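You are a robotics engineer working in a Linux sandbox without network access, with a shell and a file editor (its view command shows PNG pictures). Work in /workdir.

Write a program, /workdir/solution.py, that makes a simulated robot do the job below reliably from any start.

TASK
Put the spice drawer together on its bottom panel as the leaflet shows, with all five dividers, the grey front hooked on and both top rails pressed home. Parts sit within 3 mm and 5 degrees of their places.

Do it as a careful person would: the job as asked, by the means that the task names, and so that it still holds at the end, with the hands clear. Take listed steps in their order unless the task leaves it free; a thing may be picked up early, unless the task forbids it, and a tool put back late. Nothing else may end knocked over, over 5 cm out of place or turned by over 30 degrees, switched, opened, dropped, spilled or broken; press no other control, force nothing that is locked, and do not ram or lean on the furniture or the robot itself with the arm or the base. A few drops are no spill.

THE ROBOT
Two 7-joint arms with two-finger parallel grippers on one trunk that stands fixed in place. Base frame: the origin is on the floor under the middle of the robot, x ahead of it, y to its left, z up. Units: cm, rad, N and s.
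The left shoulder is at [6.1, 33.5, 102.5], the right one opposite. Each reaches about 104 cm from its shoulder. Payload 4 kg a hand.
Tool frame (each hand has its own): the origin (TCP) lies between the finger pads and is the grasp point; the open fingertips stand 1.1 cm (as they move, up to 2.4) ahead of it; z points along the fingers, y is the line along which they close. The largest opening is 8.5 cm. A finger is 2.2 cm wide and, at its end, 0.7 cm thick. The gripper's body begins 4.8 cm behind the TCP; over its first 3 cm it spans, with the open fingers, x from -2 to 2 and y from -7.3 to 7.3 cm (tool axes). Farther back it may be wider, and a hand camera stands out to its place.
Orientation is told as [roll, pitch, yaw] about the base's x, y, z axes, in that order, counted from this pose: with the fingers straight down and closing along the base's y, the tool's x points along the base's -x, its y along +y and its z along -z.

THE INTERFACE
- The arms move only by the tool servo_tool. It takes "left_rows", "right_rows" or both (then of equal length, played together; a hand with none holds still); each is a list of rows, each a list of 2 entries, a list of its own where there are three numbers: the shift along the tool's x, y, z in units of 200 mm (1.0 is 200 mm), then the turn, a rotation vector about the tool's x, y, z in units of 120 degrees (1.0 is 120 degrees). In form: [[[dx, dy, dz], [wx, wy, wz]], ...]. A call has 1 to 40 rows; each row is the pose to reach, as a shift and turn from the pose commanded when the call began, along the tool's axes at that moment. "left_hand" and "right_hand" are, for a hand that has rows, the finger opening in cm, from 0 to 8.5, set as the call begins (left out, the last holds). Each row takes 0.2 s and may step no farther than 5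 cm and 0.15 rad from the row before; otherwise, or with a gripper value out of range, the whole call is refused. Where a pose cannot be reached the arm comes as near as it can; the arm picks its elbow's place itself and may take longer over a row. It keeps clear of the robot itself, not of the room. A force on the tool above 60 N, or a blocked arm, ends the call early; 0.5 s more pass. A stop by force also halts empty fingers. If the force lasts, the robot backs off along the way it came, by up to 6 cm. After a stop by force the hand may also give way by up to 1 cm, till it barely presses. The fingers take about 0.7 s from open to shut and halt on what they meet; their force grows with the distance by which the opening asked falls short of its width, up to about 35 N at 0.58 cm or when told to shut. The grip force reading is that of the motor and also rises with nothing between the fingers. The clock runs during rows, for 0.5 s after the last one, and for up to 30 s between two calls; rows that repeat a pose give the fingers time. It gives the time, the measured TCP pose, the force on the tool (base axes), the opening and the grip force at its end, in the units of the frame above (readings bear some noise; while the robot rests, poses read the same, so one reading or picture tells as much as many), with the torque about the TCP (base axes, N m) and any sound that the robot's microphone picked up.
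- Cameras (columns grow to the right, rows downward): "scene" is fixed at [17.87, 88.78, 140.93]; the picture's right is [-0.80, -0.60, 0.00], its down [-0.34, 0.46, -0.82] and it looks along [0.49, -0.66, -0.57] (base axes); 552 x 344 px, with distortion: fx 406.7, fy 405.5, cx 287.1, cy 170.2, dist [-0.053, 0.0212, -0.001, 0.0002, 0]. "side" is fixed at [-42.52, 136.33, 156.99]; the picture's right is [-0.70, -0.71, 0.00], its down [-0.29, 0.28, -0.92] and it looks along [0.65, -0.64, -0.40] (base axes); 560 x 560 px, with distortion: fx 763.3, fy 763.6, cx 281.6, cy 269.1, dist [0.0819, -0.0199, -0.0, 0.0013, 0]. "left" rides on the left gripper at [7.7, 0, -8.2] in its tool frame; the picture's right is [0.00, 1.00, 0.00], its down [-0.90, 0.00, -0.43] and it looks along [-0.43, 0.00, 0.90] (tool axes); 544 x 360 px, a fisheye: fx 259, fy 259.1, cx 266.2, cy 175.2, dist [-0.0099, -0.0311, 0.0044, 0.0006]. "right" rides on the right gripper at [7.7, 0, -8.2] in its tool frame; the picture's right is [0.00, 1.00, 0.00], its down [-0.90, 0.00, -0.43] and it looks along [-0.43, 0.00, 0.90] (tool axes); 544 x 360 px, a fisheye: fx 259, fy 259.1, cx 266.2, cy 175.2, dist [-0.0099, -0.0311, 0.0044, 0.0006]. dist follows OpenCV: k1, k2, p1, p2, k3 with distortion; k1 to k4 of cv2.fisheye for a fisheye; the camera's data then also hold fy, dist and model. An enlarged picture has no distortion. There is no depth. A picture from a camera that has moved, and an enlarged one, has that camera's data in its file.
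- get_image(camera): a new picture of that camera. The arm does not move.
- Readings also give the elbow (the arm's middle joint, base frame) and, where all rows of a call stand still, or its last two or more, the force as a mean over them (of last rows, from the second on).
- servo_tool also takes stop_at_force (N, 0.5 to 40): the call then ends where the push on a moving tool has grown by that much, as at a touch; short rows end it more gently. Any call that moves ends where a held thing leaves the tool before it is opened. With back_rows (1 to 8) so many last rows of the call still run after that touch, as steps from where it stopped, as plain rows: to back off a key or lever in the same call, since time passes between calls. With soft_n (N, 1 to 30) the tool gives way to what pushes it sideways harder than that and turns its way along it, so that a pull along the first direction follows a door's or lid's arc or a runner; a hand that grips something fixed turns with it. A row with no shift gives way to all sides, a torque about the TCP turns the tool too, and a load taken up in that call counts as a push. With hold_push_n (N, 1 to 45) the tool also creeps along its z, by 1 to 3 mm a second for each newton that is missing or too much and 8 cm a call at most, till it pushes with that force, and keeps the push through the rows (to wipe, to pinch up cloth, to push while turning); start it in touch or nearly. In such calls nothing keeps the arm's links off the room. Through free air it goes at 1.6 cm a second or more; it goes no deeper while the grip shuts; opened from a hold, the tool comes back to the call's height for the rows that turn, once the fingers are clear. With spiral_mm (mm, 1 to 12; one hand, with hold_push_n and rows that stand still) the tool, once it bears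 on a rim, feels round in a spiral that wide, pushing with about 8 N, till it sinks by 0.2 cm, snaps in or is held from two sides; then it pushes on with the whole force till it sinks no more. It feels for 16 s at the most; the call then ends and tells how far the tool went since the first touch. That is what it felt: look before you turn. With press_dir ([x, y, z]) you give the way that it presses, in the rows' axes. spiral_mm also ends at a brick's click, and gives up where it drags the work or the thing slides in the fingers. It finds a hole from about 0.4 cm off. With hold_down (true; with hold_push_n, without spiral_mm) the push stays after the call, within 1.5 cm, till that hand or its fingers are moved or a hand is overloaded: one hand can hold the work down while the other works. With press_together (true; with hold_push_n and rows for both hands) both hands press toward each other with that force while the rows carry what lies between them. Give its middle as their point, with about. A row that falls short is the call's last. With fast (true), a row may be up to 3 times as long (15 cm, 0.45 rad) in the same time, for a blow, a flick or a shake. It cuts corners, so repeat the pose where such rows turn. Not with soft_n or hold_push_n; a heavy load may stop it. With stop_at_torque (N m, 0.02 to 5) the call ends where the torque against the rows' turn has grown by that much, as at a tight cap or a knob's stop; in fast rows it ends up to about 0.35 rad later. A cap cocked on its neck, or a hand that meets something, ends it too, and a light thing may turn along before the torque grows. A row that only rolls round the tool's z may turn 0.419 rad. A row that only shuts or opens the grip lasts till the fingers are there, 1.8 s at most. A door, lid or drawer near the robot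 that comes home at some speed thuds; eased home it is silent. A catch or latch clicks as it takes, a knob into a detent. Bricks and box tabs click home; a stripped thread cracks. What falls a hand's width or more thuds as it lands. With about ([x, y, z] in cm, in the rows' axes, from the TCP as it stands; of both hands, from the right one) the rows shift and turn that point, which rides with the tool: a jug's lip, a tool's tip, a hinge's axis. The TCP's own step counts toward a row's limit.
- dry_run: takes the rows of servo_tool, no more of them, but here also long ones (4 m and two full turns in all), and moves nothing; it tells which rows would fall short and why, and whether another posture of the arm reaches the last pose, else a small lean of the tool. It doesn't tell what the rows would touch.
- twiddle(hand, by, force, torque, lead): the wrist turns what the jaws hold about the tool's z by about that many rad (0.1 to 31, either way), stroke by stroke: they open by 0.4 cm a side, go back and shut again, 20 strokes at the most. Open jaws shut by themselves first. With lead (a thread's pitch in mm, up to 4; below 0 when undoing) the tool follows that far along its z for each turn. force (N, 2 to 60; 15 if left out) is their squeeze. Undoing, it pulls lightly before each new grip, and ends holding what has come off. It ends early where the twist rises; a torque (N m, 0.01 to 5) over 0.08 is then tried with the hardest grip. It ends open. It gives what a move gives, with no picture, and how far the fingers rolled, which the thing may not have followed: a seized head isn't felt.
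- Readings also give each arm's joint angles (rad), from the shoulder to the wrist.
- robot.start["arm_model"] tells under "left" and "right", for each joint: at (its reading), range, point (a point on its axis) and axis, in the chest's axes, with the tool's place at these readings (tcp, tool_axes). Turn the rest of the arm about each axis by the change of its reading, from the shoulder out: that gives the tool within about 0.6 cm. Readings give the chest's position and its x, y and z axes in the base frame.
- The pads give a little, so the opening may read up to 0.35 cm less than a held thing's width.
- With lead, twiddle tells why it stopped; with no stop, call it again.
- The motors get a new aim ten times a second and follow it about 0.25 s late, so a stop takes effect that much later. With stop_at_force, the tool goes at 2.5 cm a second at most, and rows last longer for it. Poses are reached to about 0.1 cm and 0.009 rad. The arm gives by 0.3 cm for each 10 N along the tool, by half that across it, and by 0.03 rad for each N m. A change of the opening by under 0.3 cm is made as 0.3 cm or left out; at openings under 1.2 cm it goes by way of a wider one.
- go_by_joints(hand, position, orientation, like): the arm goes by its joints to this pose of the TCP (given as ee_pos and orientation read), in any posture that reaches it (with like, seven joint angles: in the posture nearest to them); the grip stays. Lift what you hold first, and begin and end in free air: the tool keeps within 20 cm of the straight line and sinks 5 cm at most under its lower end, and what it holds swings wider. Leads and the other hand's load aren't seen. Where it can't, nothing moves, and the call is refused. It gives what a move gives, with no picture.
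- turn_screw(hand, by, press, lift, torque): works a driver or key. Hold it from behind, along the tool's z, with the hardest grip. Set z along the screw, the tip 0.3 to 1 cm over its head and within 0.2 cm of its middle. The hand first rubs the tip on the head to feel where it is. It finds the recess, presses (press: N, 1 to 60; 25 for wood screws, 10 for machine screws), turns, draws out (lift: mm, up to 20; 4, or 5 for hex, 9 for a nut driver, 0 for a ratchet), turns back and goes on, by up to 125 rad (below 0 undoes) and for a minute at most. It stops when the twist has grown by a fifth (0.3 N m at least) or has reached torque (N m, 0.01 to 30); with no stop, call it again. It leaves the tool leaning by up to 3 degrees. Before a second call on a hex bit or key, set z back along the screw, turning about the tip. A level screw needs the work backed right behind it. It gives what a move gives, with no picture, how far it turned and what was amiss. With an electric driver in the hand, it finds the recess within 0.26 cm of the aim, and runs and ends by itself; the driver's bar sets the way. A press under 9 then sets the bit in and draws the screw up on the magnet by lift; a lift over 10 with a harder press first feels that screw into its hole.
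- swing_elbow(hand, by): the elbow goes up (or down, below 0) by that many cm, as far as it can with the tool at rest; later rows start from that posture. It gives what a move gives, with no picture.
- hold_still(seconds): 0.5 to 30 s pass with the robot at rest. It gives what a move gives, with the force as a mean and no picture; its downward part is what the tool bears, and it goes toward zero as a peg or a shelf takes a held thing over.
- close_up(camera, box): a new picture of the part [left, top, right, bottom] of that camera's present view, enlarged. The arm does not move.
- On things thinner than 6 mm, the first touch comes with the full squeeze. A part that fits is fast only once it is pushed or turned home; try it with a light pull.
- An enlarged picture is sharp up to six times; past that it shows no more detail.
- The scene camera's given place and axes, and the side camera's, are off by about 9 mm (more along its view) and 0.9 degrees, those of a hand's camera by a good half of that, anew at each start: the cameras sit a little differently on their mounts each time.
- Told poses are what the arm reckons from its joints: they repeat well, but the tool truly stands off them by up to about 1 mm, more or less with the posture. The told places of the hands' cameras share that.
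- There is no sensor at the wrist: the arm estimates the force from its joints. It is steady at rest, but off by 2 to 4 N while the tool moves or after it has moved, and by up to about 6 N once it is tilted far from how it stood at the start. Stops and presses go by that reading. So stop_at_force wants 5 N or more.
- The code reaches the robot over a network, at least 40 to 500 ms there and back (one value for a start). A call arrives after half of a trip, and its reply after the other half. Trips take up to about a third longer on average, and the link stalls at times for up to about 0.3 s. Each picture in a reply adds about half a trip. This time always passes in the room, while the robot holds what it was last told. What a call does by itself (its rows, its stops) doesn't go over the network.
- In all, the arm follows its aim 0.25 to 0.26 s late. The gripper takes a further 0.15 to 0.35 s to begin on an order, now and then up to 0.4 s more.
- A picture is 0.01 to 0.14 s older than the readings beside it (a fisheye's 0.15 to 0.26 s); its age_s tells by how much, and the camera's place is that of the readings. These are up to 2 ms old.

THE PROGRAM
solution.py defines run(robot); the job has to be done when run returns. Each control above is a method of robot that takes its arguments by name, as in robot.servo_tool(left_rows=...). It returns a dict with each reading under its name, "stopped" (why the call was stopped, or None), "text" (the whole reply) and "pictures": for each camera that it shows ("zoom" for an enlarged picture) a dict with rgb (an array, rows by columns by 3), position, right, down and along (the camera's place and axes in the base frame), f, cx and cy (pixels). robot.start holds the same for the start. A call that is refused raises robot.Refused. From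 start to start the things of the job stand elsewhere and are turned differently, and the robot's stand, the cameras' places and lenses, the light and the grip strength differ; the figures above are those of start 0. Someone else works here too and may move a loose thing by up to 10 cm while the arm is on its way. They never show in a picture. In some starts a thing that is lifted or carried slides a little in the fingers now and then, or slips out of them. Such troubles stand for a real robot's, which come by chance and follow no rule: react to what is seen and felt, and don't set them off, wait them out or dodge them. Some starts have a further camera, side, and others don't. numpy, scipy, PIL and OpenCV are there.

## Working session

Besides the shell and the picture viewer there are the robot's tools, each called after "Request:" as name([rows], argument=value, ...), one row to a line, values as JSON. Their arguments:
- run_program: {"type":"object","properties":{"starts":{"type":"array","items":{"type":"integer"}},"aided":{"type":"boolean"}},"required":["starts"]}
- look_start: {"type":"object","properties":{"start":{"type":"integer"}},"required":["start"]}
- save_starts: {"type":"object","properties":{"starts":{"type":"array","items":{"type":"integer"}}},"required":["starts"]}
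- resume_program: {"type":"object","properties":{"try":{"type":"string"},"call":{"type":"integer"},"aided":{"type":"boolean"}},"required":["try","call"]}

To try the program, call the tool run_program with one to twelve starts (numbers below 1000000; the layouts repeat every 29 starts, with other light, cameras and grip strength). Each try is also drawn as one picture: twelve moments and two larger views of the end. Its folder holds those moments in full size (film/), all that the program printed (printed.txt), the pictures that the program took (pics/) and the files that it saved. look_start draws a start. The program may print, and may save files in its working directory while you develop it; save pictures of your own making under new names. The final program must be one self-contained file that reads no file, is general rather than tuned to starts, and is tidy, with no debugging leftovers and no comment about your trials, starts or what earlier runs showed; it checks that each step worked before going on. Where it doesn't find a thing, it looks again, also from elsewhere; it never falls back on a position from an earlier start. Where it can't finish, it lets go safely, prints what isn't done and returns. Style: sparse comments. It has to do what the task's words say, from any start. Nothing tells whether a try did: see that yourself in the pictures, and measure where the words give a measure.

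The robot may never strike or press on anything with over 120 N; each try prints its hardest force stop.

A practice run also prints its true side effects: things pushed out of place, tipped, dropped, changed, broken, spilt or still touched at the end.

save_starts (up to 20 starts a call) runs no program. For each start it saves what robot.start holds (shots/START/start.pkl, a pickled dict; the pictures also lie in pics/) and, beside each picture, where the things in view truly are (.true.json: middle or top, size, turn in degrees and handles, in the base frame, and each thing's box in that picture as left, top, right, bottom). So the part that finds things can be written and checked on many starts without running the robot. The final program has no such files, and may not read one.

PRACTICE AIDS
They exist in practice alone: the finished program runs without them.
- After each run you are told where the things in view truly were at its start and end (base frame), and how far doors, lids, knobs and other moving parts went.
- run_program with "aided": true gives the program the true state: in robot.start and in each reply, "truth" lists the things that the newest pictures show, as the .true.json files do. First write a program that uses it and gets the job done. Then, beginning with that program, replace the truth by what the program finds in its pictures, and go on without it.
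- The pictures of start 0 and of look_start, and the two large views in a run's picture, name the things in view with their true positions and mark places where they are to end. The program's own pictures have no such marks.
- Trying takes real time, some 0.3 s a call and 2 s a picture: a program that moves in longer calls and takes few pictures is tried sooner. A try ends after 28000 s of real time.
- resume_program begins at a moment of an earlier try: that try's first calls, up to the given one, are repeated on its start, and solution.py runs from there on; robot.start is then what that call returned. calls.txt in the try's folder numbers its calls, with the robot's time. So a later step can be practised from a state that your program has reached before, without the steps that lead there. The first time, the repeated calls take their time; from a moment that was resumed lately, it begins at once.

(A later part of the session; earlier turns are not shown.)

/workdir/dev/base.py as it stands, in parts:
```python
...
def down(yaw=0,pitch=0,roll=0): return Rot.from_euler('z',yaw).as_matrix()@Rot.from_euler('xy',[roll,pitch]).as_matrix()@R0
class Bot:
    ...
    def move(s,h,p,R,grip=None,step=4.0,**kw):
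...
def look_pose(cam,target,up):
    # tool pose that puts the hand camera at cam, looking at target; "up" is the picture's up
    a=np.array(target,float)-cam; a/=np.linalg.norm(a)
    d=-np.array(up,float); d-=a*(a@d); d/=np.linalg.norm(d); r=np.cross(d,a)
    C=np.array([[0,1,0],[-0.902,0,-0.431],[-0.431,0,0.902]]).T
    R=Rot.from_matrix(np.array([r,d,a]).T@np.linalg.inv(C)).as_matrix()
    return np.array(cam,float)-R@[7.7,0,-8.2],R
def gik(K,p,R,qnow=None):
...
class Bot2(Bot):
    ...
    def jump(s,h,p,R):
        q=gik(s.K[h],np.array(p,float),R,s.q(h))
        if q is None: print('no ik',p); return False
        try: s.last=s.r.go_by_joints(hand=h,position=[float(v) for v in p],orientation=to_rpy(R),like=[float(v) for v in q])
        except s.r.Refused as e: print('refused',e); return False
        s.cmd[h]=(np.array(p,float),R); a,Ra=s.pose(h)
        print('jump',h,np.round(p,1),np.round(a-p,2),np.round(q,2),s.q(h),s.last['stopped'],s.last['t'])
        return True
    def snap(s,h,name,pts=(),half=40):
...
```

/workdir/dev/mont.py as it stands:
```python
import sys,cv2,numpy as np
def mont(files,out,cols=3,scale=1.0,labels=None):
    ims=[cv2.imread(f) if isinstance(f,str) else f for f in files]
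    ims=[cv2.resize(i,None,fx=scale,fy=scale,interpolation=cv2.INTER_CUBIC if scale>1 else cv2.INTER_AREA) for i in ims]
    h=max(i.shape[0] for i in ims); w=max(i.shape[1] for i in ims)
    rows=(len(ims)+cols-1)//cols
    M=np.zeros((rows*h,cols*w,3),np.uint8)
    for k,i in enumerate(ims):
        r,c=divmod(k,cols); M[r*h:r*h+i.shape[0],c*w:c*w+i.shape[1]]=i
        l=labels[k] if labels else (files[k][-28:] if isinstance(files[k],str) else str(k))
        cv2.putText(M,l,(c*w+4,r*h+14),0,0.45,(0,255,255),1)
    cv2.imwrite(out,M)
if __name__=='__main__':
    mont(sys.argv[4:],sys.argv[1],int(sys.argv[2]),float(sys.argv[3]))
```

View /workdir/view/m.png

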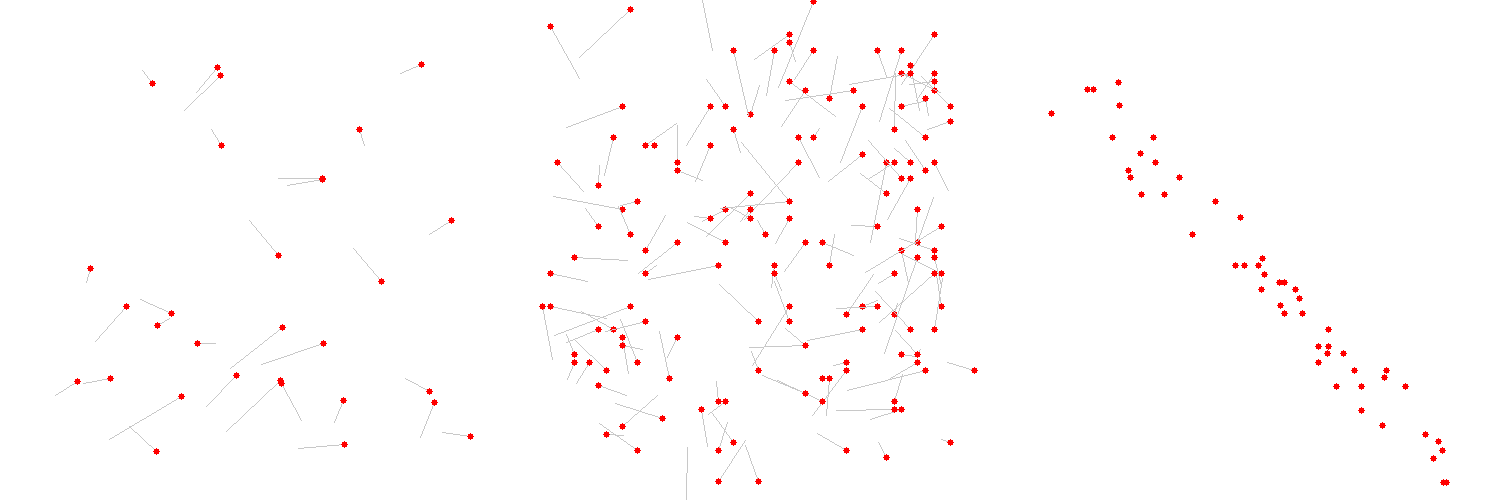

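```bash
cd /workdir; mkdir -p src; cat > src/a_geom.py <<'E'
"""Assembles the spice drawer. Units: cm, rad, N."""
import itertools
import math

import cv2
import numpy as np
from scipy.spatial.transform import Rotation

HANDS = ("left", "right")
DOWN = np.diag([-1.0, 1.0, -1.0])


def pose(p=(0, 0, 0), rotvec=(0, 0, 0)):
    T = np.eye(4)
    T[:3, :3] = cv2.Rodrigues(np.array(rotvec, float))[0]
    T[:3, 3] = p
    return T


def frame(p, R):
    T = pose(p)
    T[:3, :3] = R
    return T


def flat(x, y, z, yaw=0.0):
    return pose((x, y, z), (0, 0, yaw))


def inv(T):
    return frame(-T[:3, :3].T @ T[:3, 3], T[:3, :3].T)


def twist(T):
    return np.r_[T[:3, 3], Rotation.from_matrix(T[:3, :3]).as_rotvec()]


def apply(T, P):
    return np.asarray(P, float) @ T[:3, :3].T + T[:3, 3]


def raised(T, dz):
    return pose((0, 0, dz)) @ T


def yaw_of(T):
    return math.atan2(T[1, 0], T[0, 0])


def unit(v):
    v = np.asarray(v, float)
    return v / np.maximum(np.linalg.norm(v, axis=-1, keepdims=True), 1e-9)


def span(x, y, z):
    return [[min(x), min(y), min(z)], [max(x), max(y), max(z)]]


class Shape:
    """A union of boxes, with points along its outer edges. Trim hides what lies behind it but gives no edges."""

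    def __init__(self, boxes, trim=(), step=0.7):
        solid = np.array(boxes, float).reshape(-1, 2, 3)
        self.boxes = np.array(list(boxes) + list(trim), float)
        self.lo, self.hi = self.boxes[:, 0].min(0), self.boxes[:, 1].max(0)
        rows = []
        for a in range(3):
            b, c = (a + 1) % 3, (a + 2) % 3
            cuts = np.unique(solid[:, :, a].round(4))
            for u, v in sorted({(p[i, b], p[j, c]) for p in solid for i in (0, 1) for j in (0, 1)}):
                probe = np.zeros((len(cuts) - 1, 4, 3))
                probe[..., a] = (cuts[1:] + cuts[:-1])[:, None] / 2
                probe[..., b] = u + np.array([-1, -1, 1, 1]) * 0.005
                probe[..., c] = v + np.array([-1, 1, -1, 1]) * 0.005
                filled = ((probe[..., None, :] > solid[:, 0]) & (probe[..., None, :] < solid[:, 1])).all(-1).any(-1)
                corner = np.where(filled.sum(1) == 1, filled.argmax(1), -1)
                for k, run in itertools.groupby(range(len(corner)), lambda i: corner[i]):
                    run = list(run)
                    start, length = cuts[run[0]], cuts[run[-1] + 1] - cuts[run[0]]
                    if k < 0 or length < 0.3:
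                        continue
                    n = max(2 if length > 0.5 else 1, round(length / step))
                    for i in range(n):
                        row = np.zeros((4, 3))
                        row[0, [a, b, c]] = start + 0.06 + (length - 0.12) * (i + 0.5) / n, u, v
                        row[1, a] = (length - 0.12) / n
                        row[2, b] = 1 if k < 2 else -1
                        row[3, c] = 1 if k % 2 == 0 else -1
                        rows.append(row)
        rows = np.array(rows).reshape(-1, 4, 3)
        self.points, self.along, self.normals = rows[:, 0], rows[:, 1], rows[:, 2:]

    def hits(self, origin, points):
        """Which of the sight lines from origin to the points pass through the shape."""
        with np.errstate(divide="ignore", invalid="ignore"):
            k = 1 / (points - origin + 1e-12)

        def through(boxes, k):
            t0, t1 = (boxes[:, 0] - origin) * k[:, None], (boxes[:, 1] - origin) * k[:, None]
            near, far = np.minimum(t0, t1).max(-1), np.maximum(t0, t1).min(-1)
            return ((near < far) & (far > 0) & (near < 1)).any(1)

        hit = through(np.array([[self.lo, self.hi]]), k)
        hit[hit] = through(self.boxes, k[hit])
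        return hit

    def distance(self, points):
        gap = np.maximum(self.boxes[:, 0] - points[:, None], points[:, None] - self.boxes[:, 1])
        return (np.linalg.norm(np.maximum(gap, 0), axis=-1) + np.minimum(gap.max(-1), 0)).min(1)
E
cat > src/c_vision.py <<'E'


class Node:
    """A rigid transform, and how far it may lie from its first value (per axis; 0 fixes the axis)."""

    def __init__(self, T, sigma=(0,) * 6):
        self.T = np.array(T)
        self.loosen(sigma)

    def loosen(self, sigma):
        self.prior, self.sigma = self.T.copy(), np.array(sigma, float)


class Chained:
    chain = ()

    @property
    def T(self):
        T = np.eye(4)
        for node in self.chain:
            T = T @ node.T
        return T


class Body(Chained):
    def __init__(self, shape, chain, kind=None):
        self.shape, self.chain, self.kind = shape, list(chain), kind


def camera_pose(picture):
    axes = np.array([picture["right"], picture["down"], picture["along"]]).T
    return frame(picture["position"], Rotation.from_matrix(axes).as_matrix())


class View(Chained):
    def __init__(self, picture, chain, screens=()):
        self.picture, self.chain, self.screens = picture, list(chain), list(screens)
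        self.rgb = np.asarray(picture["rgb"], np.float32)
        self.tone = np.log(self.rgb + 25)
        self.size = np.array(self.rgb.shape[1::-1])

    def pixels(self, P):
        """Pixels of points given in the camera's own axes."""
        p = self.picture
        k = p.get("dist")
        if p.get("model") == "fisheye":
            r = np.hypot(P[..., 0], P[..., 1]) + 1e-9
            a = np.minimum(np.arctan2(r, P[..., 2]), 1.5)
            xy = P[..., :2] * (a * (1 + k[0] * a**2 + k[1] * a**4 + k[2] * a**6 + k[3] * a**8) / r)[..., None]
        else:
            xy = P[..., :2] / np.maximum(P[..., 2:], 1e-3)
            if k is not None:
                r2 = np.minimum((xy**2).sum(-1, keepdims=True), 1.5)
                xy = xy * (1 + k[0] * r2 + k[1] * r2**2)
        return xy * [p["f"], p.get("fy", p["f"])] + [p["cx"], p["cy"]]

    def project(self, P):
        return self.pixels(apply(inv(self.T), P))

    def sees(self, P, bodies=(), border=3):
        T = self.T
        local = apply(inv(T), P)
        uv = self.pixels(local)
        ok = (uv > border).all(1) & (uv < self.size - 1 - border).all(1) & (unit(local)[:, 2] > 0.5)
        for body in list(bodies) + self.screens:
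            back = inv(body.T)
            ok[ok] = ~body.shape.hits(apply(back, T[:3, 3]), apply(back, P[ok]))
        return ok

    def sample(self, image, uv):
        uv = uv.astype(np.float32)
        return cv2.remap(image, uv[..., 0], uv[..., 1], cv2.INTER_LINEAR, borderMode=cv2.BORDER_REPLICATE)


class Edges:
    """The visible edge points of a body in a view, with the picture's contrast across each of them."""
    HALF = 24

    def __init__(self, view, body, scene, reach):
        self.view, self.body = view, body
        shape, T, C = body.shape, body.T, view.T
        P, normals = apply(T, shape.points), shape.normals @ T[:3, :3].T
        facing = np.einsum("ijk,ik->ij", normals, unit(C[:3, 3] - P))
        ok = facing.max(1) > 0.12
        ok[ok] = view.sees(P[ok] + 0.03 * normals[ok].sum(1), scene)
        D = shape.along @ T[:3, :3].T
        tangent = view.project(P + D / 2) - view.project(P - D / 2)
        scale = view.picture["f"] / np.linalg.norm(P - C[:3, 3], axis=1)
        length = np.linalg.norm(tangent, axis=1)
        ok &= length > 0.2 * scale * np.linalg.norm(D, axis=1)
        self.index = np.flatnonzero(ok)
        self.n = len(self.index)
        if not self.n:
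            return
        self.local, self.scale, self.facing, tangent = shape.points[ok], scale[ok], facing[ok], tangent[ok]
        self.uv = view.project(P[ok])
        self.normal = unit(tangent[:, ::-1] * [-1, 1])
        self.pitch = max(0.5, reach * np.median(self.scale) / self.HALF)
        offsets = np.arange(-self.HALF - 1, self.HALF + 2) * self.pitch
        line = self.uv[:, None] + offsets[:, None] * self.normal[:, None]
        image = cv2.GaussianBlur(view.tone, (0, 0), max(0.7, 0.7 * self.pitch))
        profile = sum(view.sample(image, line + t * tangent[:, None]) for t in np.linspace(-0.4, 0.4, 5)) / 5
        slope = (profile[:, 2:] - profile[:, :-2]) * max(1, 1 / self.pitch)
        grey = slope.mean(-1, keepdims=True)
        self.contrast = np.sqrt(grey[..., 0] ** 2 + 3 * ((slope - grey) ** 2).sum(-1))
        c = self.contrast
        peak = (c[:, 1:-1] >= c[:, :-2]) & (c[:, 1:-1] > c[:, 2:]) & (c[:, 1:-1] > 0.025)
        bend = np.minimum(c[:, :-2] - 2 * c[:, 1:-1] + c[:, 2:], -1e-6)
        self.peak_at = offsets[2:-2] + self.pitch * np.clip(0.5 * (c[:, :-2] - c[:, 2:]) / bend, -0.5, 0.5)
        self.peak = np.where(peak, c[:, 1:-1] / (c[:, 1:-1] + 0.12), 0)

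    def shift(self):
        """How far each point has moved across its edge since the contrast was read (px)."""
        return ((self.view.project(apply(self.body.T, self.local)) - self.uv) * self.normal).sum(1)

    def jacobians(self):
        view = self.view
        P = apply(self.body.T, self.local)
        uv = view.project(P)
        pull = np.stack([((view.project(P + 0.01 * e) - uv) * self.normal).sum(1) / 0.01 for e in np.eye(3)], 1)
        found = {}
        for chain, sign in ((self.body.chain, 1), (view.chain, -1)):
            T = np.eye(4)
            for node in chain:
                T = T @ node.T
                if node.sigma.any():
                    g = sign * pull @ T[:3, :3]
                    found[node] = found.get(node, 0) + np.c_[g, np.cross(apply(inv(T), P), g)]
        return found

    def match(self, width):
        """Distance to the likeliest contrast peak (px) and its weight, for a tolerance in cm."""
        miss = self.peak_at - self.shift()[:, None]
        tolerance = np.maximum(width * self.scale, 0.8)[:, None]
        like = self.peak * np.exp(-0.5 * (miss / tolerance) ** 2)
        best = like.argmax(1)[:, None]
        return np.take_along_axis(miss, best, 1)[:, 0], np.take_along_axis(like, best, 1)[:, 0]


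def read_edges(views, bodies, scene, reach):
    scene = list(dict.fromkeys(list(bodies) + list(scene)))
    found = (Edges(v, b, scene, reach) for v in views for b in bodies)
    return [e for e in found if e.n]


def fit(views, bodies, scene=(), widths=(0.2, 0.1, 0.05, 0.035)):
    """Moves all loose nodes until the bodies' edges lie on the pictures' edges. Returns the nodes' covariances."""
    covariance = {}
    for width in widths:
        edges = read_edges(views, bodies, scene, 3.5 * width)
        nodes = list(dict.fromkeys(n for x in list(views) + list(bodies) for n in x.chain if n.sigma.any()))
        if not nodes:
            break
        slot = {node: slice(6 * i, 6 * i + 6) for i, node in enumerate(nodes)}
        stiffness = np.concatenate([np.maximum(n.sigma, 1e-6) ** -2.0 for n in nodes])
        rows = []
        for e in edges:
            J = np.zeros((e.n, 6 * len(nodes)))
            for node, block in e.jacobians().items():
                J[:, slot[node]] = block
            rows.append(J)
        for _ in range(5):
            H = np.diag(stiffness)
            g = -stiffness * np.concatenate([twist(inv(n.prior) @ n.T) for n in nodes])
            for e, J in zip(edges, rows):
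                miss, weight = e.match(width)
                weight = weight / (1.0 + (0.04 * e.scale) ** 2)
                H += J.T @ (J * weight[:, None])
                g += J.T @ (weight * miss)
            step = np.linalg.solve(H, g)
            for node in nodes:
                node.T = node.T @ pose(step[slot[node]][:3], step[slot[node]][3:])
        full = np.linalg.inv(H)
        covariance = {node: full[slot[node], slot[node]] for node in nodes}
    return covariance


def sweep(views, bodies, scene, node, limits, grain):
    """Tries a grid of moves of one node (limits per axis, grain in cm) and keeps the best supported one."""
    limits = np.array(limits, float)
    sigma, node.sigma = node.sigma, limits
    edges = read_edges(views, bodies, scene, 1.2 * (np.linalg.norm(limits[:3]) + 12 * limits[3:].max()))
    blocks = [e.jacobians().get(node) for e in edges]
    node.sigma = sigma
    counts = np.ceil(limits * [1, 1, 1, 12, 12, 12] / grain)
    grid = np.array(list(itertools.product(*[np.linspace(-m, m, 2 * int(n) + 1) for m, n in zip(limits, counts)])))
    score = np.zeros(len(grid))
    for e, J in zip(edges, blocks):
        if J is None:
            continue
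        at = np.arange(-e.HALF, e.HALF + 1) * e.pitch
        tolerance = np.maximum(0.6 * grain * e.scale, 0.7 * e.pitch)[:, None, None]
        table = (e.peak[:, None] * np.exp(-0.5 * ((e.peak_at[:, None] - at[:, None]) / tolerance) ** 2)).max(2)
        table[:, [0, -1]] = table.mean(1, keepdims=True)
        for i in range(0, len(grid), 4000):
            cell = np.clip(np.rint(J @ grid[i:i + 4000].T / e.pitch) + e.HALF, 0, 2 * e.HALF).astype(np.intp)
            score[i:i + 4000] += np.take_along_axis(table, cell, 1).sum(0)
    best = grid[np.argmax(score - 1e-3 * np.abs(grid).sum(1))]
    node.T = node.T @ pose(best[:3], best[3:])


def support(views, bodies, scene=(), width=0.05):
    """The share of the bodies' visible edge points that lie on a contrast peak, and their number."""
    like = [e.match(width)[1] for e in read_edges(views, bodies, scene, 0.25)]
    like = np.concatenate(like) if like else np.zeros(0)
    return (float(np.minimum(like / 0.4, 1).mean()) if len(like) else 0.0), len(like)
E
cat > src/b_parts.py <<'E'


# Each part's axes: x along it, z up, origin in the middle of its underside. Grooves face +y.
PANEL_TOP = 1.2
WALL = 5.6
SIDE_Y, END_X = 11.35, 10.8
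DARK_Y, LIGHT_X = (-3.6, 3.6), (-5.25, 0.0, 5.25)
TENON_X, DOWEL_X = 8.5, 8.0
SLOT = 0.73


def between(length, cuts):
    ends = [-length / 2] + [c + s * w / 2 for c, w in sorted(cuts) for s in (-1, 1)] + [length / 2]
    return list(zip(ends[::2], ends[1::2]))


def grooved(length, thick, grooves, depth=0.4):
    t = thick / 2
    return [span((-length / 2, length / 2), (-t, t - depth), (0, WALL))] + [
        span(x, (t - depth, t), (0, WALL)) for x in between(length, grooves)]


def slotted(length, slots, whole, cut):
    return [span((-length / 2, length / 2), (-0.3, 0.3), whole)] + [
        span(x, (-0.3, 0.3), cut) for x in between(length, [(c, SLOT) for c in slots])]


def around(centre, half):
    return centre - half, centre + half


SIGNS = (-1, 1)
SHAPES = {
    "panel": Shape([span((-12.5, 12.5), (-12, 12), (0, PANEL_TOP))] + [
        span(around(a * TENON_X, 1.1), around(b * SIDE_Y, 0.28), (PANEL_TOP, 2.4)) for a in SIGNS for b in SIGNS]),
    "side": Shape(grooved(25, 1.3, [(x, SLOT) for x in LIGHT_X] + [(s * END_X, 1.33) for s in SIGNS]),
                  [span(around(s * DOWEL_X, 0.3), (-0.3, 0.3), (WALL, 6.4)) for s in SIGNS]),
    "end": Shape(grooved(22.1, 1.2, [(y, SLOT) for y in DARK_Y])),
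    "dark": Shape(slotted(21.3, LIGHT_X, (0, 2.5), (2.5, 5))),
    "light": Shape(slotted(22.1, DARK_Y, (2.5, 5), (0, 2.5))),
    "rail": Shape([span((-12.5, 12.5), (-0.65, 0.65), (0, 1.3))]),
    "front": Shape([span((-12.85, 12.85), (-0.85, 0.85), (0, 8.8))] + [
        box for s in SIGNS for box in (span(around(s * 7.4, 0.9), (0.85, 3.45), (6.8, 7.0)),
                                       span(around(s * 7.4, 0.9), (3.25, 3.45), (5.2, 6.8)))]),
}
E
cat > dev/tools.py <<'E'
import pickle,glob,json,sys,os
for f in sorted(glob.glob('/workdir/src/[a-c]_*.py')): exec(open(f).read())
np.set_printoptions(precision=3,suppress=True,linewidth=180)
KIND={'drawer bottom':'panel','drawer side':'side','drawer end':'end','dark divider':'dark','light divider':'light','walnut top rail':'rail','grey shaker front':'front'}
def truth_things(s):
    th={}
    for f in glob.glob(f'/workdir/shots/{s}/pics/*.true.json'):
        for t in json.load(open(f))['things']: th[(t['name'],tuple(t['centre']))]=t
    return list(th.values())
def truth_pose(t):
    k=KIND[t['name']]; yaw=math.radians(t['yaw'])+(math.pi/2 if k!='front' else -math.pi/2)
    if k in('side','end'): yaw+=0
    T=flat(t['centre'][0],t['centre'][1],t['foot_top_z'][0],yaw)
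    return k,T
def draw(view,bodies,scene=(),width=0.05,up=1):
    im=cv2.resize(view.rgb[:,:,::-1].astype(np.uint8),None,fx=up,fy=up,interpolation=cv2.INTER_CUBIC)
    for e in read_edges([view],bodies,scene,0.25):
        m,w=e.match(width)
        for uv,n,ww in zip(e.uv,e.normal,w):
            t=np.array([n[1],-n[0]])*2.5/up
            a=((uv-t+0.5)*up-0.5)*16; b=((uv+t+0.5)*up-0.5)*16
            cv2.line(im,tuple(map(int,a)),tuple(map(int,b)),(0,255,0) if ww>0.2 else (0,0,255),1,cv2.LINE_AA,4)
    return im
sys.path.insert(0,'/workdir/dev')
from mont import mont
E
cat > dev/t3.py <<'E'
exec(open('dev/tools.py').read())
for s in range(0,29,3):
    d=pickle.load(open(f'shots/{s}/start.pkl','rb'))
    for h in HANDS:
        m=d['arm_model'][h]; R=np.array(d['chest axes']).T@np.array(m['tool_axes']).T
        T=frame(d[h+'_ee_pos'],Rotation.from_matrix(R).as_matrix())
        T2=frame(d[h+'_ee_pos'],Rotation.from_euler('xyz',d[h+'_orientation']).as_matrix()@DOWN)
        p=d['pictures'][h]
        print(s,h,np.round(twist(inv(T)@camera_pose(p)),4).tolist(),np.round(twist(inv(T2)@camera_pose(p))[3:],4).tolist(),p['f'],p['cx'],p['cy'],p['rgb'].shape, d['pictures']['scene']['position'],d['pictures']['scene']['f'])
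E
python3 dev/t3.py
```

```text
0 left [7.688, 0.0045, -8.1819, -0.3493, -0.35, 1.5436] [-0.3492, -0.3505, 1.5439] 259.0 266.2 175.2 (360, 544, 3) [ 17.87  88.78 140.93] 406.7
0 right [7.6833, 0.015, -8.2169, -0.3493, -0.3499, 1.5434] [-0.3497, -0.3489, 1.5432] 259.0 266.2 175.2 (360, 544, 3) [ 17.87  88.78 140.93] 406.7
3 left [7.66, -0.0133, -8.2, -0.3481, -0.3496, 1.5449] [-0.3478, -0.3498, 1.5438] 259.0 266.2 175.2 (360, 544, 3) [ 28.18 127.96 175.85] 456.5
3 right [7.6836, -0.0015, -8.2054, -0.3481, -0.3495, 1.5446] [-0.3478, -0.3498, 1.5444] 259.0 266.2 175.2 (360, 544, 3) [ 28.18 127.96 175.85] 456.5
6 left [7.6702, 0.0055, -8.1792, -0.3487, -0.3502, 1.5437] [-0.3476, -0.3501, 1.544] 259.0 266.2 175.2 (360, 544, 3) [ 32.77  72.47 158.64] 393.0
6 right [7.6727, 0.0279, -8.2369, -0.3486, -0.3504, 1.5432] [-0.348, -0.3493, 1.5433] 259.0 266.2 175.2 (360, 544, 3) [ 32.77  72.47 158.64] 393.0
9 left [7.6851, 0.0047, -8.2046, -0.35, -0.3506, 1.5422] [-0.3507, -0.3508, 1.5418] 259.0 266.2 175.2 (360, 544, 3) [ 16.93 101.47 145.62] 389.2
9 right [7.7073, 0.0231, -8.2338, -0.3502, -0.3505, 1.5424] [-0.3501, -0.3504, 1.5429] 259.0 266.2 175.2 (360, 544, 3) [ 16.93 101.47 145.62] 389.2
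12 left [7.6671, 0.0191, -8.1915, -0.3481, -0.3478, 1.543] [-0.347, -0.3487, 1.5436] 259.0 266.2 175.2 (360, 544, 3) [105.29 -43.49 163.86] 332.7
12 right [7.6951, 0.0004, -8.2146, -0.3481, -0.3479, 1.5431] [-0.3491, -0.3479, 1.544] 259.0 266.2 175.2 (360, 544, 3) [105.29 -43.49 163.86] 332.7
15 left [7.7108, -0.0345, -8.1892, -0.3497, -0.347, 1.5424] [-0.3497, -0.347, 1.5432] 259.0 266.2 175.2 (360, 544, 3) [ 25.37  92.01 146.09] 383.6
15 right [7.6808, -0.0221, -8.2092, -0.3494, -0.3472, 1.5422] [-0.3502, -0.3462, 1.5416] 259.0 266.2 175.2 (360, 544, 3) [ 25.37  92.01 146.09] 383.6
18 left [7.7084, -0.0232, -8.1915, -0.3489, -0.3496, 1.5412] [-0.3489, -0.3499, 1.5413] 259.0 266.2 175.2 (360, 544, 3) [ 11.09 102.4  198.11] 456.5
18 right [7.6833, -0.0454, -8.2269, -0.3486, -0.3496, 1.5414] [-0.3482, -0.3495, 1.542] 259.0 266.2 175.2 (360, 544, 3) [ 11.09 102.4  198.11] 456.5
21 left [7.6768, -0.0188, -8.1631, -0.3486, -0.347, 1.5416] [-0.3485, -0.3476, 1.5406] 259.0 266.2 175.2 (360, 544, 3) [  0.95 -38.   159.55] 456.5
21 right [7.6983, -0.0242, -8.1816, -0.3484, -0.3468, 1.5417] [-0.3493, -0.3462, 1.5412] 259.0 266.2 175.2 (360, 544, 3) [  0.95 -38.   159.55] 456.5
24 left [7.6967, -0.0013, -8.1931, -0.3522, -0.3493, 1.5408] [-0.3532, -0.3489, 1.5414] 259.0 266.2 175.2 (360, 544, 3) [ 88.02 -64.86 148.63] 348.3
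24 right [7.7143, -0.0007, -8.1854, -0.3519, -0.3491, 1.5408] [-0.3527, -0.3494, 1.5404] 259.0 266.2 175.2 (360, 544, 3) [ 88.02 -64.86 148.63] 348.3
27 left [7.6784, 0.0124, -8.1715, -0.3489, -0.3507, 1.5418] [-0.3492, -0.3507, 1.5417] 259.0 266.2 175.2 (360, 544, 3) [ 35.67  77.17 153.46] 403.8
27 right [7.6675, 0.0126, -8.1823, -0.349, -0.3508, 1.542] [-0.3496, -0.3507, 1.5423] 259.0 266.2 175.2 (360, 544, 3) [ 35.67  77.17 153.46] 403.8
```

```bash
cd /workdir; cat >> dev/tools.py <<'E'
def told_mounts(d):
    out={}
    for h in HANDS:
        R=np.array(d['chest axes']).T@np.array(d['arm_model'][h]['tool_axes']).T
        out[h]=inv(frame(d[h+'_ee_pos'],Rotation.from_matrix(R).as_matrix()))@camera_pose(d['pictures'][h])
    return out
def ortho(view,T,xr,yr,res=0.01):
    xs=np.arange(xr[0],xr[1],res); ys=np.arange(yr[0],yr[1],res)
    X,Y=np.meshgrid(xs,ys); P=apply(T,np.stack([X,Y,0*X],-1).reshape(-1,3))
    uv=view.project(P).reshape(*X.shape,2).astype(np.float32)
    return cv2.remap(view.rgb[:,:,::-1],uv[...,0],uv[...,1],cv2.INTER_CUBIC).clip(0,255).astype(np.uint8)
E
cat > dev/t4.py <<'E'
exec(open('dev/tools.py').read())
import time
d=pickle.load(open('shots/0/start.pkl','rb')); told=told_mounts(d)
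log=pickle.load(open('runs/005_start0/log.pkl','rb'))
mount={h:Node(told[h],[.5,.5,.5,.01,.01,.01]) for h in HANDS}
V={}; arm={}
for name,h,ps,pic,_ in log:
    base=name if 'model' in pic else name.rsplit('_',1)[0]
    if base not in arm: arm[base]=Node(camera_pose(pic)@inv(told[h]),[.04]*3+[.001]*3)
    V[name]=View(pic,[arm[base],mount[h]])
B=[]
for t in truth_things(0):
    if t['name'] in KIND:
        k,T=truth_pose(t)
        if k=='front': T=T@pose((0,-0.2,0),(0,0,0))
        B.append(Body(SHAPES[k],[Node(T,[.1,.1,.03,.002,.002,.015] if k!='front' else [1,1,.03,.002,.002,.015])],k))
wide=[v for n,v in V.items() if 'model' in v.picture]
t0=time.time()
fit(wide,[b for b in B if b.kind=='panel'],B,(0.6,0.4,0.2,0.1))
for h in HANDS: print(h,twist(inv(told[h])@mount[h].T))
mont([draw(v,B) for v in wide],'view/m.png',3,1,[n for n,v in V.items() if 'model' in v.picture]); print(time.time()-t0)
E
python3 dev/t4.py
```

```text
left [-0.514  0.24   0.477  0.006 -0.011 -0.005]
right [0.466 0.183 1.286 0.012 0.009 0.005]
0.8018145561218262
```

View /workdir/view/m.png

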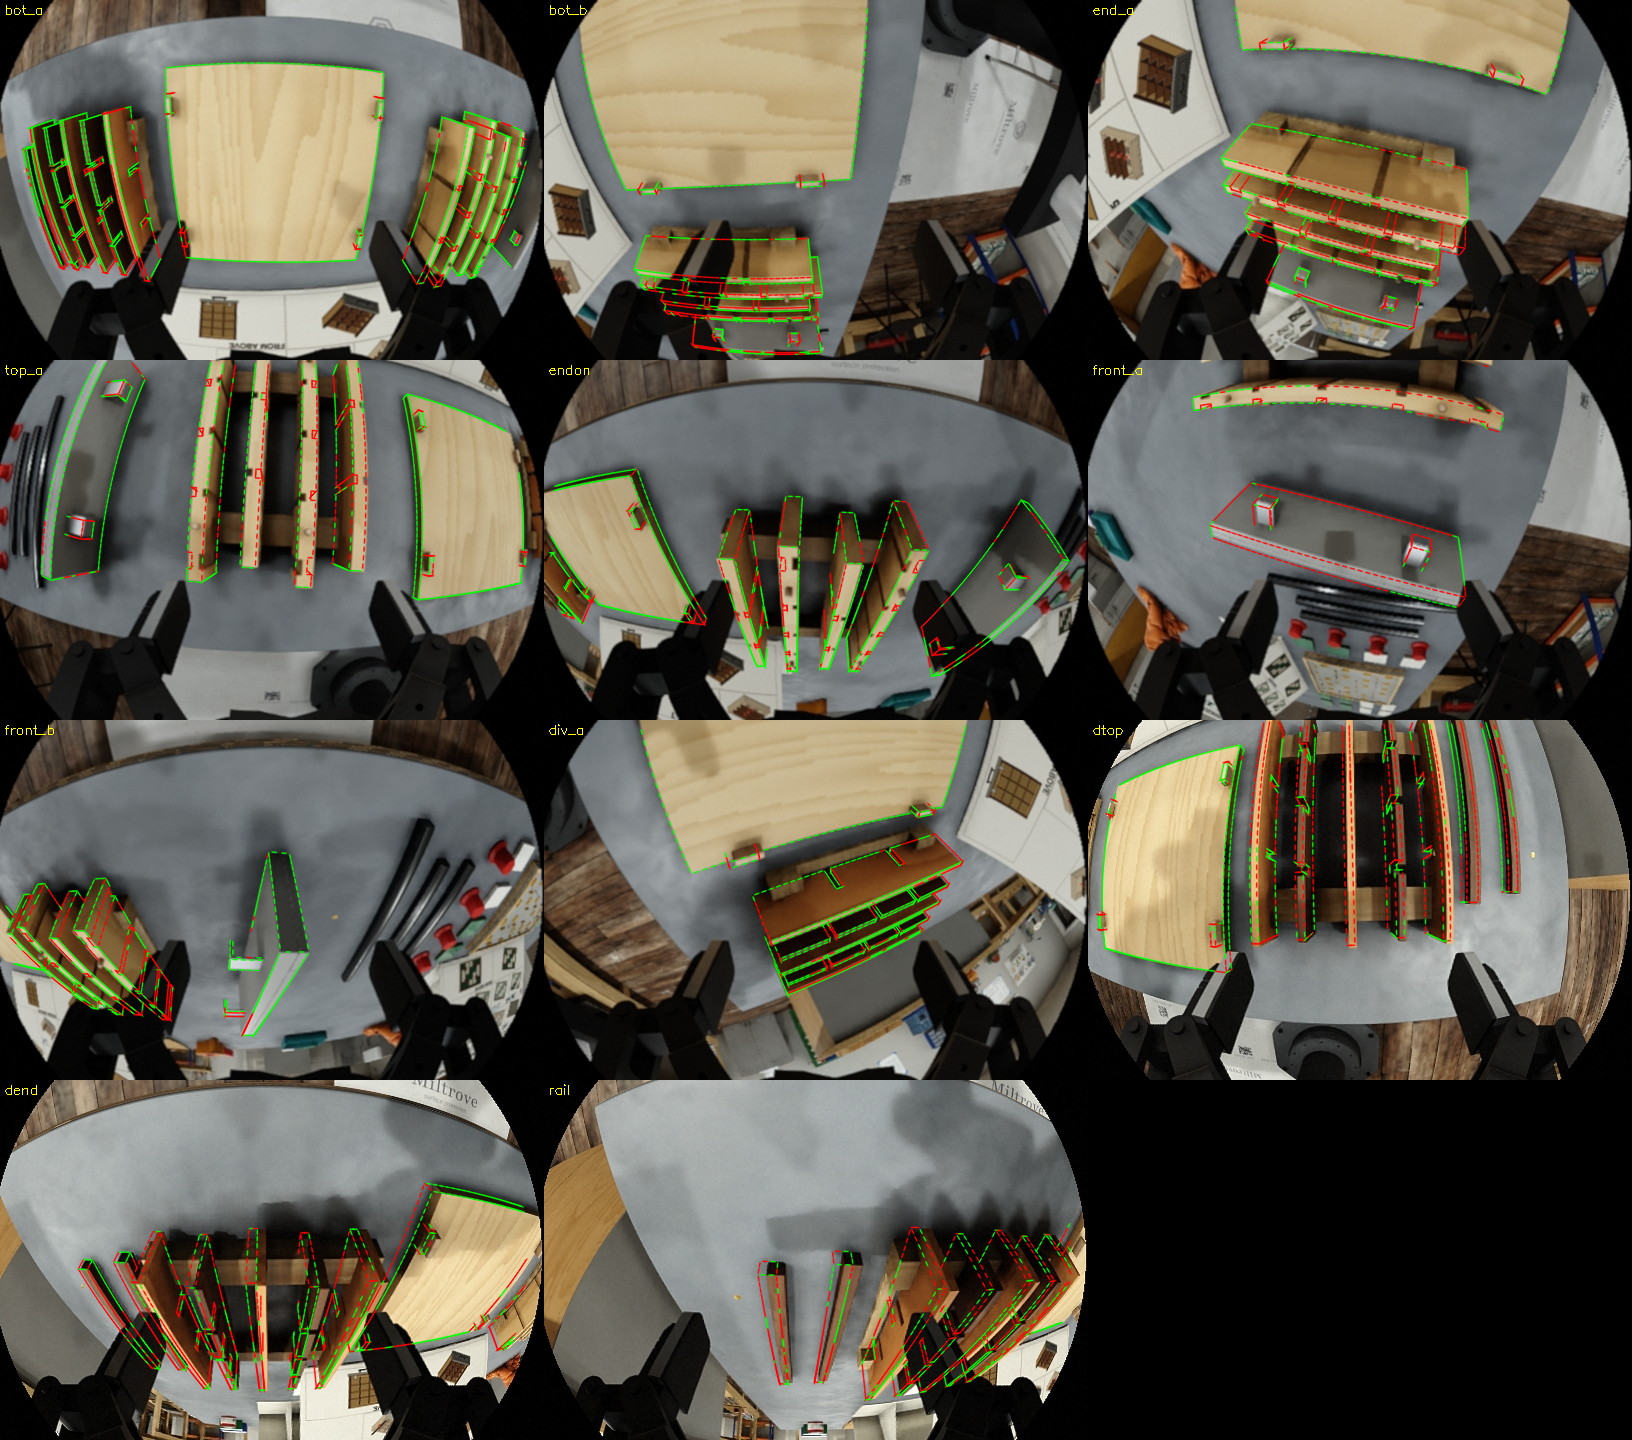

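```bash
cd /workdir; cat > dev/ex1.py <<'E'
def run(robot):
    b=Bot2(robot)
    def view(h,tgt,az,el,dist,name,ext):
        tgt=np.array(tgt,float); az=math.radians(az); el=math.radians(el)
        dv=np.array([math.cos(az)*math.cos(el),math.sin(az)*math.cos(el),math.sin(el)])
        for sg in (1,-1):
            up=-sg*np.array([math.cos(az),math.sin(az),0])
            p,R=look_pose(tgt+dist*dv,tgt,up)
            p,R=look_pose(tgt+dist*dv,tgt+dist*0.12*R@[-0.902,0,-0.431],up)
            if p[2]>86 and gik(b.K[h],p,R) is not None and gik(b.K[h],np.array([p[0],p[1],max(p[2],97)]),R) is not None: break
        else: print('none',name); return
        hi=b.cmd[h][0].copy()
        if hi[2]<97: b.move(h,[hi[0],hi[1],97],b.cmd[h][1])
        if b.jump(h,[p[0],p[1],max(p[2],97)],R):
            if p[2]<97: b.move(h,p,R)
            b.snap(h,name,[tgt+e for e in np.array(ext,float)],70)
    b.move('right',[40,-45,102],down(0))
    for i,(az,el) in enumerate([(180,88),(180,55),(100,55),(260,55),(140,45)]):
        view('left',[64.2,19.6,75],az,el,30,f'pan{i}',[[-7,-9,0],[-7,9,0],[7,-9,0],[7,9,0]])
    for i,(az,el) in enumerate([(180,88),(180,55),(100,60),(260,60)]):
        view('left',[61.9,46.6,79],az,el,27,f'brd{i}',[[-7,0,0],[7,0,0]])
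    for i,(az,el) in enumerate([(180,85),(180,50),(100,50),(260,60)]):
        view('left',[63.3,63.8,79],az,el,28,f'fro{i}',[[-7,0,0],[7,0,0]])
    for i,(az,el) in enumerate([(180,88),(180,55),(100,60)]):
        view('left',[64.4,-6.3,78],az,el,27,f'div{i}',[[-7,0,0],[7,0,0]])
    b.move('left',[b.cmd['left'][0][0],b.cmd['left'][0][1],105],b.cmd['left'][1])
    b.jump('left',[45,50,105],down(np.pi))
    for i,(az,el) in enumerate([(180,88),(200,55),(260,60)]):
        view('right',[64.4,-6.3,78],az,el,27,f'rdiv{i}',[[-7,0,0],[7,0,0]])
    for i,(az,el) in enumerate([(180,88),(250,55)]):
        view('right',[61,-23,75],az,el,27,f'rail{i}',[[-7,0,0],[7,0,0]])
    for i,(az,el) in enumerate([(230,45),(250,65)]):
        view('right',[64.2,19.6,75],az,el,34,f'rpan{i}',[[-7,0,0],[7,0,0]])
E
cat dev/base.py dev/ex1.py > solution.py
```

```text
(no output)
```

Request:
run_program(starts=[1], aided=true)

```text
start 1: the program ran to its end; ended at 290 s after 143 calls; force stops 0; side effects: none; picture: runs/009_start1/film.png
truly, at the start (base frame, cm): drawer bottom middle [64.2, 19.6, 75.2], turned -100.0 degrees; drawer side middle [61.6, 53.1, 78.0], turned -87.0 degrees; drawer end middle [61.8, 48.8, 77.6], turned 93.0 degrees; dark divider middle [64.3, -2.6, 77.3], turned -89.0 degrees; drawer side middle [62.0, 44.4, 78.0], turned 93.0 degrees; drawer end middle [62.2, 40.1, 77.6], turned -87.0 degrees; dark divider middle [64.5, -10.0, 77.3], turned -89.0 degrees; light divider middle [64.2, 1.1, 77.3], turned -89.0 degrees; light divider middle [64.4, -6.3, 77.3], turned -89.0 degrees; light divider middle [64.6, -13.7, 77.3], turned -89.0 degrees; grey shaker front middle [63.3, 63.8, 78.4], turned 93.0 degrees; walnut top rail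 middle [60.5, -18.9, 74.6], turned -88.0 degrees; walnut top rail middle [62.4, -28.2, 74.6], turned -116.0 degrees; divider rack middle [64.4, -6.3, 75.1], turned -89.0 degrees; maple clamping caul middle [65.2, -63.3, 90.4], turned 89.0 degrees; board rack middle [61.9, 46.6, 75.1], turned -87.0 degrees
truly, at the end (base frame, cm): drawer bottom middle [64.2, 19.6, 75.2], turned -100.0 degrees; drawer side middle [61.6, 53.1, 78.0], turned -87.0 degrees; drawer end middle [61.8, 48.8, 77.6], turned 93.0 degrees; dark divider middle [64.3, -2.6, 77.3], turned -89.0 degrees; drawer side middle [62.0, 44.4, 78.0], turned 93.0 degrees; drawer end middle [62.2, 40.1, 77.6], turned -87.0 degrees; dark divider middle [64.5, -10.0, 77.3], turned -89.0 degrees; light divider middle [64.2, 1.1, 77.3], turned -89.0 degrees; light divider middle [64.4, -6.3, 77.3], turned -89.0 degrees; light divider middle [64.6, -13.7, 77.3], turned -89.0 degrees; grey shaker front middle [63.3, 63.8, 78.4], turned 93.0 degrees; walnut top rail middle [60.5, -18.9, 74.6], turned -88.0 degrees; walnut top rail middle [62.4, -28.2, 74.6], turned -116.0 degrees; divider rack middle [64.4, -6.3, 75.1], turned -89.0 degrees; board rack middle [61.9, 46.6, 75.1], turned -87.0 degrees; drawer leaflet middle [90.0, 29.3, 87.3], turned -89.0 degrees
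 0.03  1.51 -0.01  1.35  0.42] [-0.36   0.281  0.073  1.511 -0.019  1.344  0.435] None 203.7
jump right [59.2 -6.3 97. ] [ 0.03 -0.01 -0.02] [ 0.68  0.53  0.18  1.47  0.12  0.84 -0.6 ] [ 0.672  0.532  0.18   1.463  0.119  0.846 -0.597] None 215.7
move right [59.15 -6.3  94.59] -> [59.18 -6.36 94.67] err 0.1 0.002 None [1.1, -1.1, -0.3] 8.52 []
move right [59.15 -6.3  97.  ] -> [59.15 -6.35 96.99] err 0.05 0.003 None [1.4, 0.5, 0.6] 8.52 []
jump right [59.  -8.3 97. ] [0.01 0.04 0.  ] [ 0.29  0.54 -0.26  1.45  0.22  0.9   2.88] [ 0.269  0.541 -0.293  1.445  0.241  0.904  2.862] None 230.8
move right [58.95 -8.28 94.41] -> [58.9  -8.31 94.43] err 0.07 0.006 None [-0.2, -0.2, -0.2] 8.52 []
move right [58.95 -8.28 97.  ] -> [59.   -8.25 97.08] err 0.1 0.006 None [0.5, 0.9, -0.3] 8.52 []
jump right [ 62.2 -18.5  97. ] [-0.01  0.02  0.  ] [-0.32  0.71 -0.27  1.47 -0.78  1.08  1.93] [-0.326  0.714 -0.283  1.463 -0.775  1.079  1.925] None 238.9
move right [ 62.24 -18.53  90.19] -> [ 62.25 -18.52  90.25] err 0.07 0.005 None [0.4, 0.1, -0.7] 8.52 []
move right [ 62.24 -18.53  97.  ] -> [ 62.21 -18.51  97.02] err 0.04 0.004 None [0.3, -0.1, 0.2] 8.52 []
jump right [ 55.8 -23.   97. ] [-0.06 -0.01 -0.01] [ 0.33  0.32  0.11  1.8   0.08  0.67 -0.29] [ 0.354  0.319  0.143  1.806  0.047  0.668 -0.255] None 250.8
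move right [ 55.75 -23.    91.59] -> [ 55.8  -23.    91.64] err 0.07 0.006 None [0.6, 0.2, -0.5] 8.52 []
move right [ 55.75 -23.    97.  ] -> [ 55.66 -23.01  97.08] err 0.12 0.006 None [-1.1, 0.7, 0.7] 8.52 []
jump right [ 56.4 -35.6  97. ] [ 0.06  0.01 -0.01] [-0.67  0.66 -0.17  1.63 -0.88  1.24  2.21] [-0.684  0.663 -0.197  1.632 -0.867  1.218  2.208] None 263.8
move right [ 56.4  -35.63  86.06] -> [ 56.4  -35.65  86.07] err 0.03 0.002 None [-0.7, 1.0, -0.6] 8.52 []
move right [ 56.4  -35.63  97.  ] -> [ 56.34 -35.62  97.06] err 0.09 0.005 None [0.7, 0.9, 0.1] 8.52 []
jump right [51.3  4.2 97. ] [-0.07  0.01 -0.03] [ 0.42  0.49 -0.13  2.26  0.42 -0.72 -0.11] [ 0.403  0.492 -0.164  2.257  0.387 -0.707 -0.082] None 277.5
move right [51.28  4.2  88.51] -> [51.25  4.26 88.52] err 0.07 0.004 None [0.1, 0.0, -0.3] 8.52 []
move right [51.28  4.2  97.  ] -> [51.25  4.13 96.98] err 0.08 0.005 None [0.2, 0.1, -0.8] 8.52 []
jump right [59.3  6.2 97. ] [-0.02  0.   -0.04] [-0.01  0.71 -0.68  1.55 -0.24  0.44  1.  ] [-0.017  0.716 -0.689  1.55  -0.223  0.443  0.988] None 286.7
move right [59.32  6.19 94.57] -> [59.26  6.19 94.65] err 0.1 0.004 None [-0.9, 0.3, -0.7] 8.52 []
```

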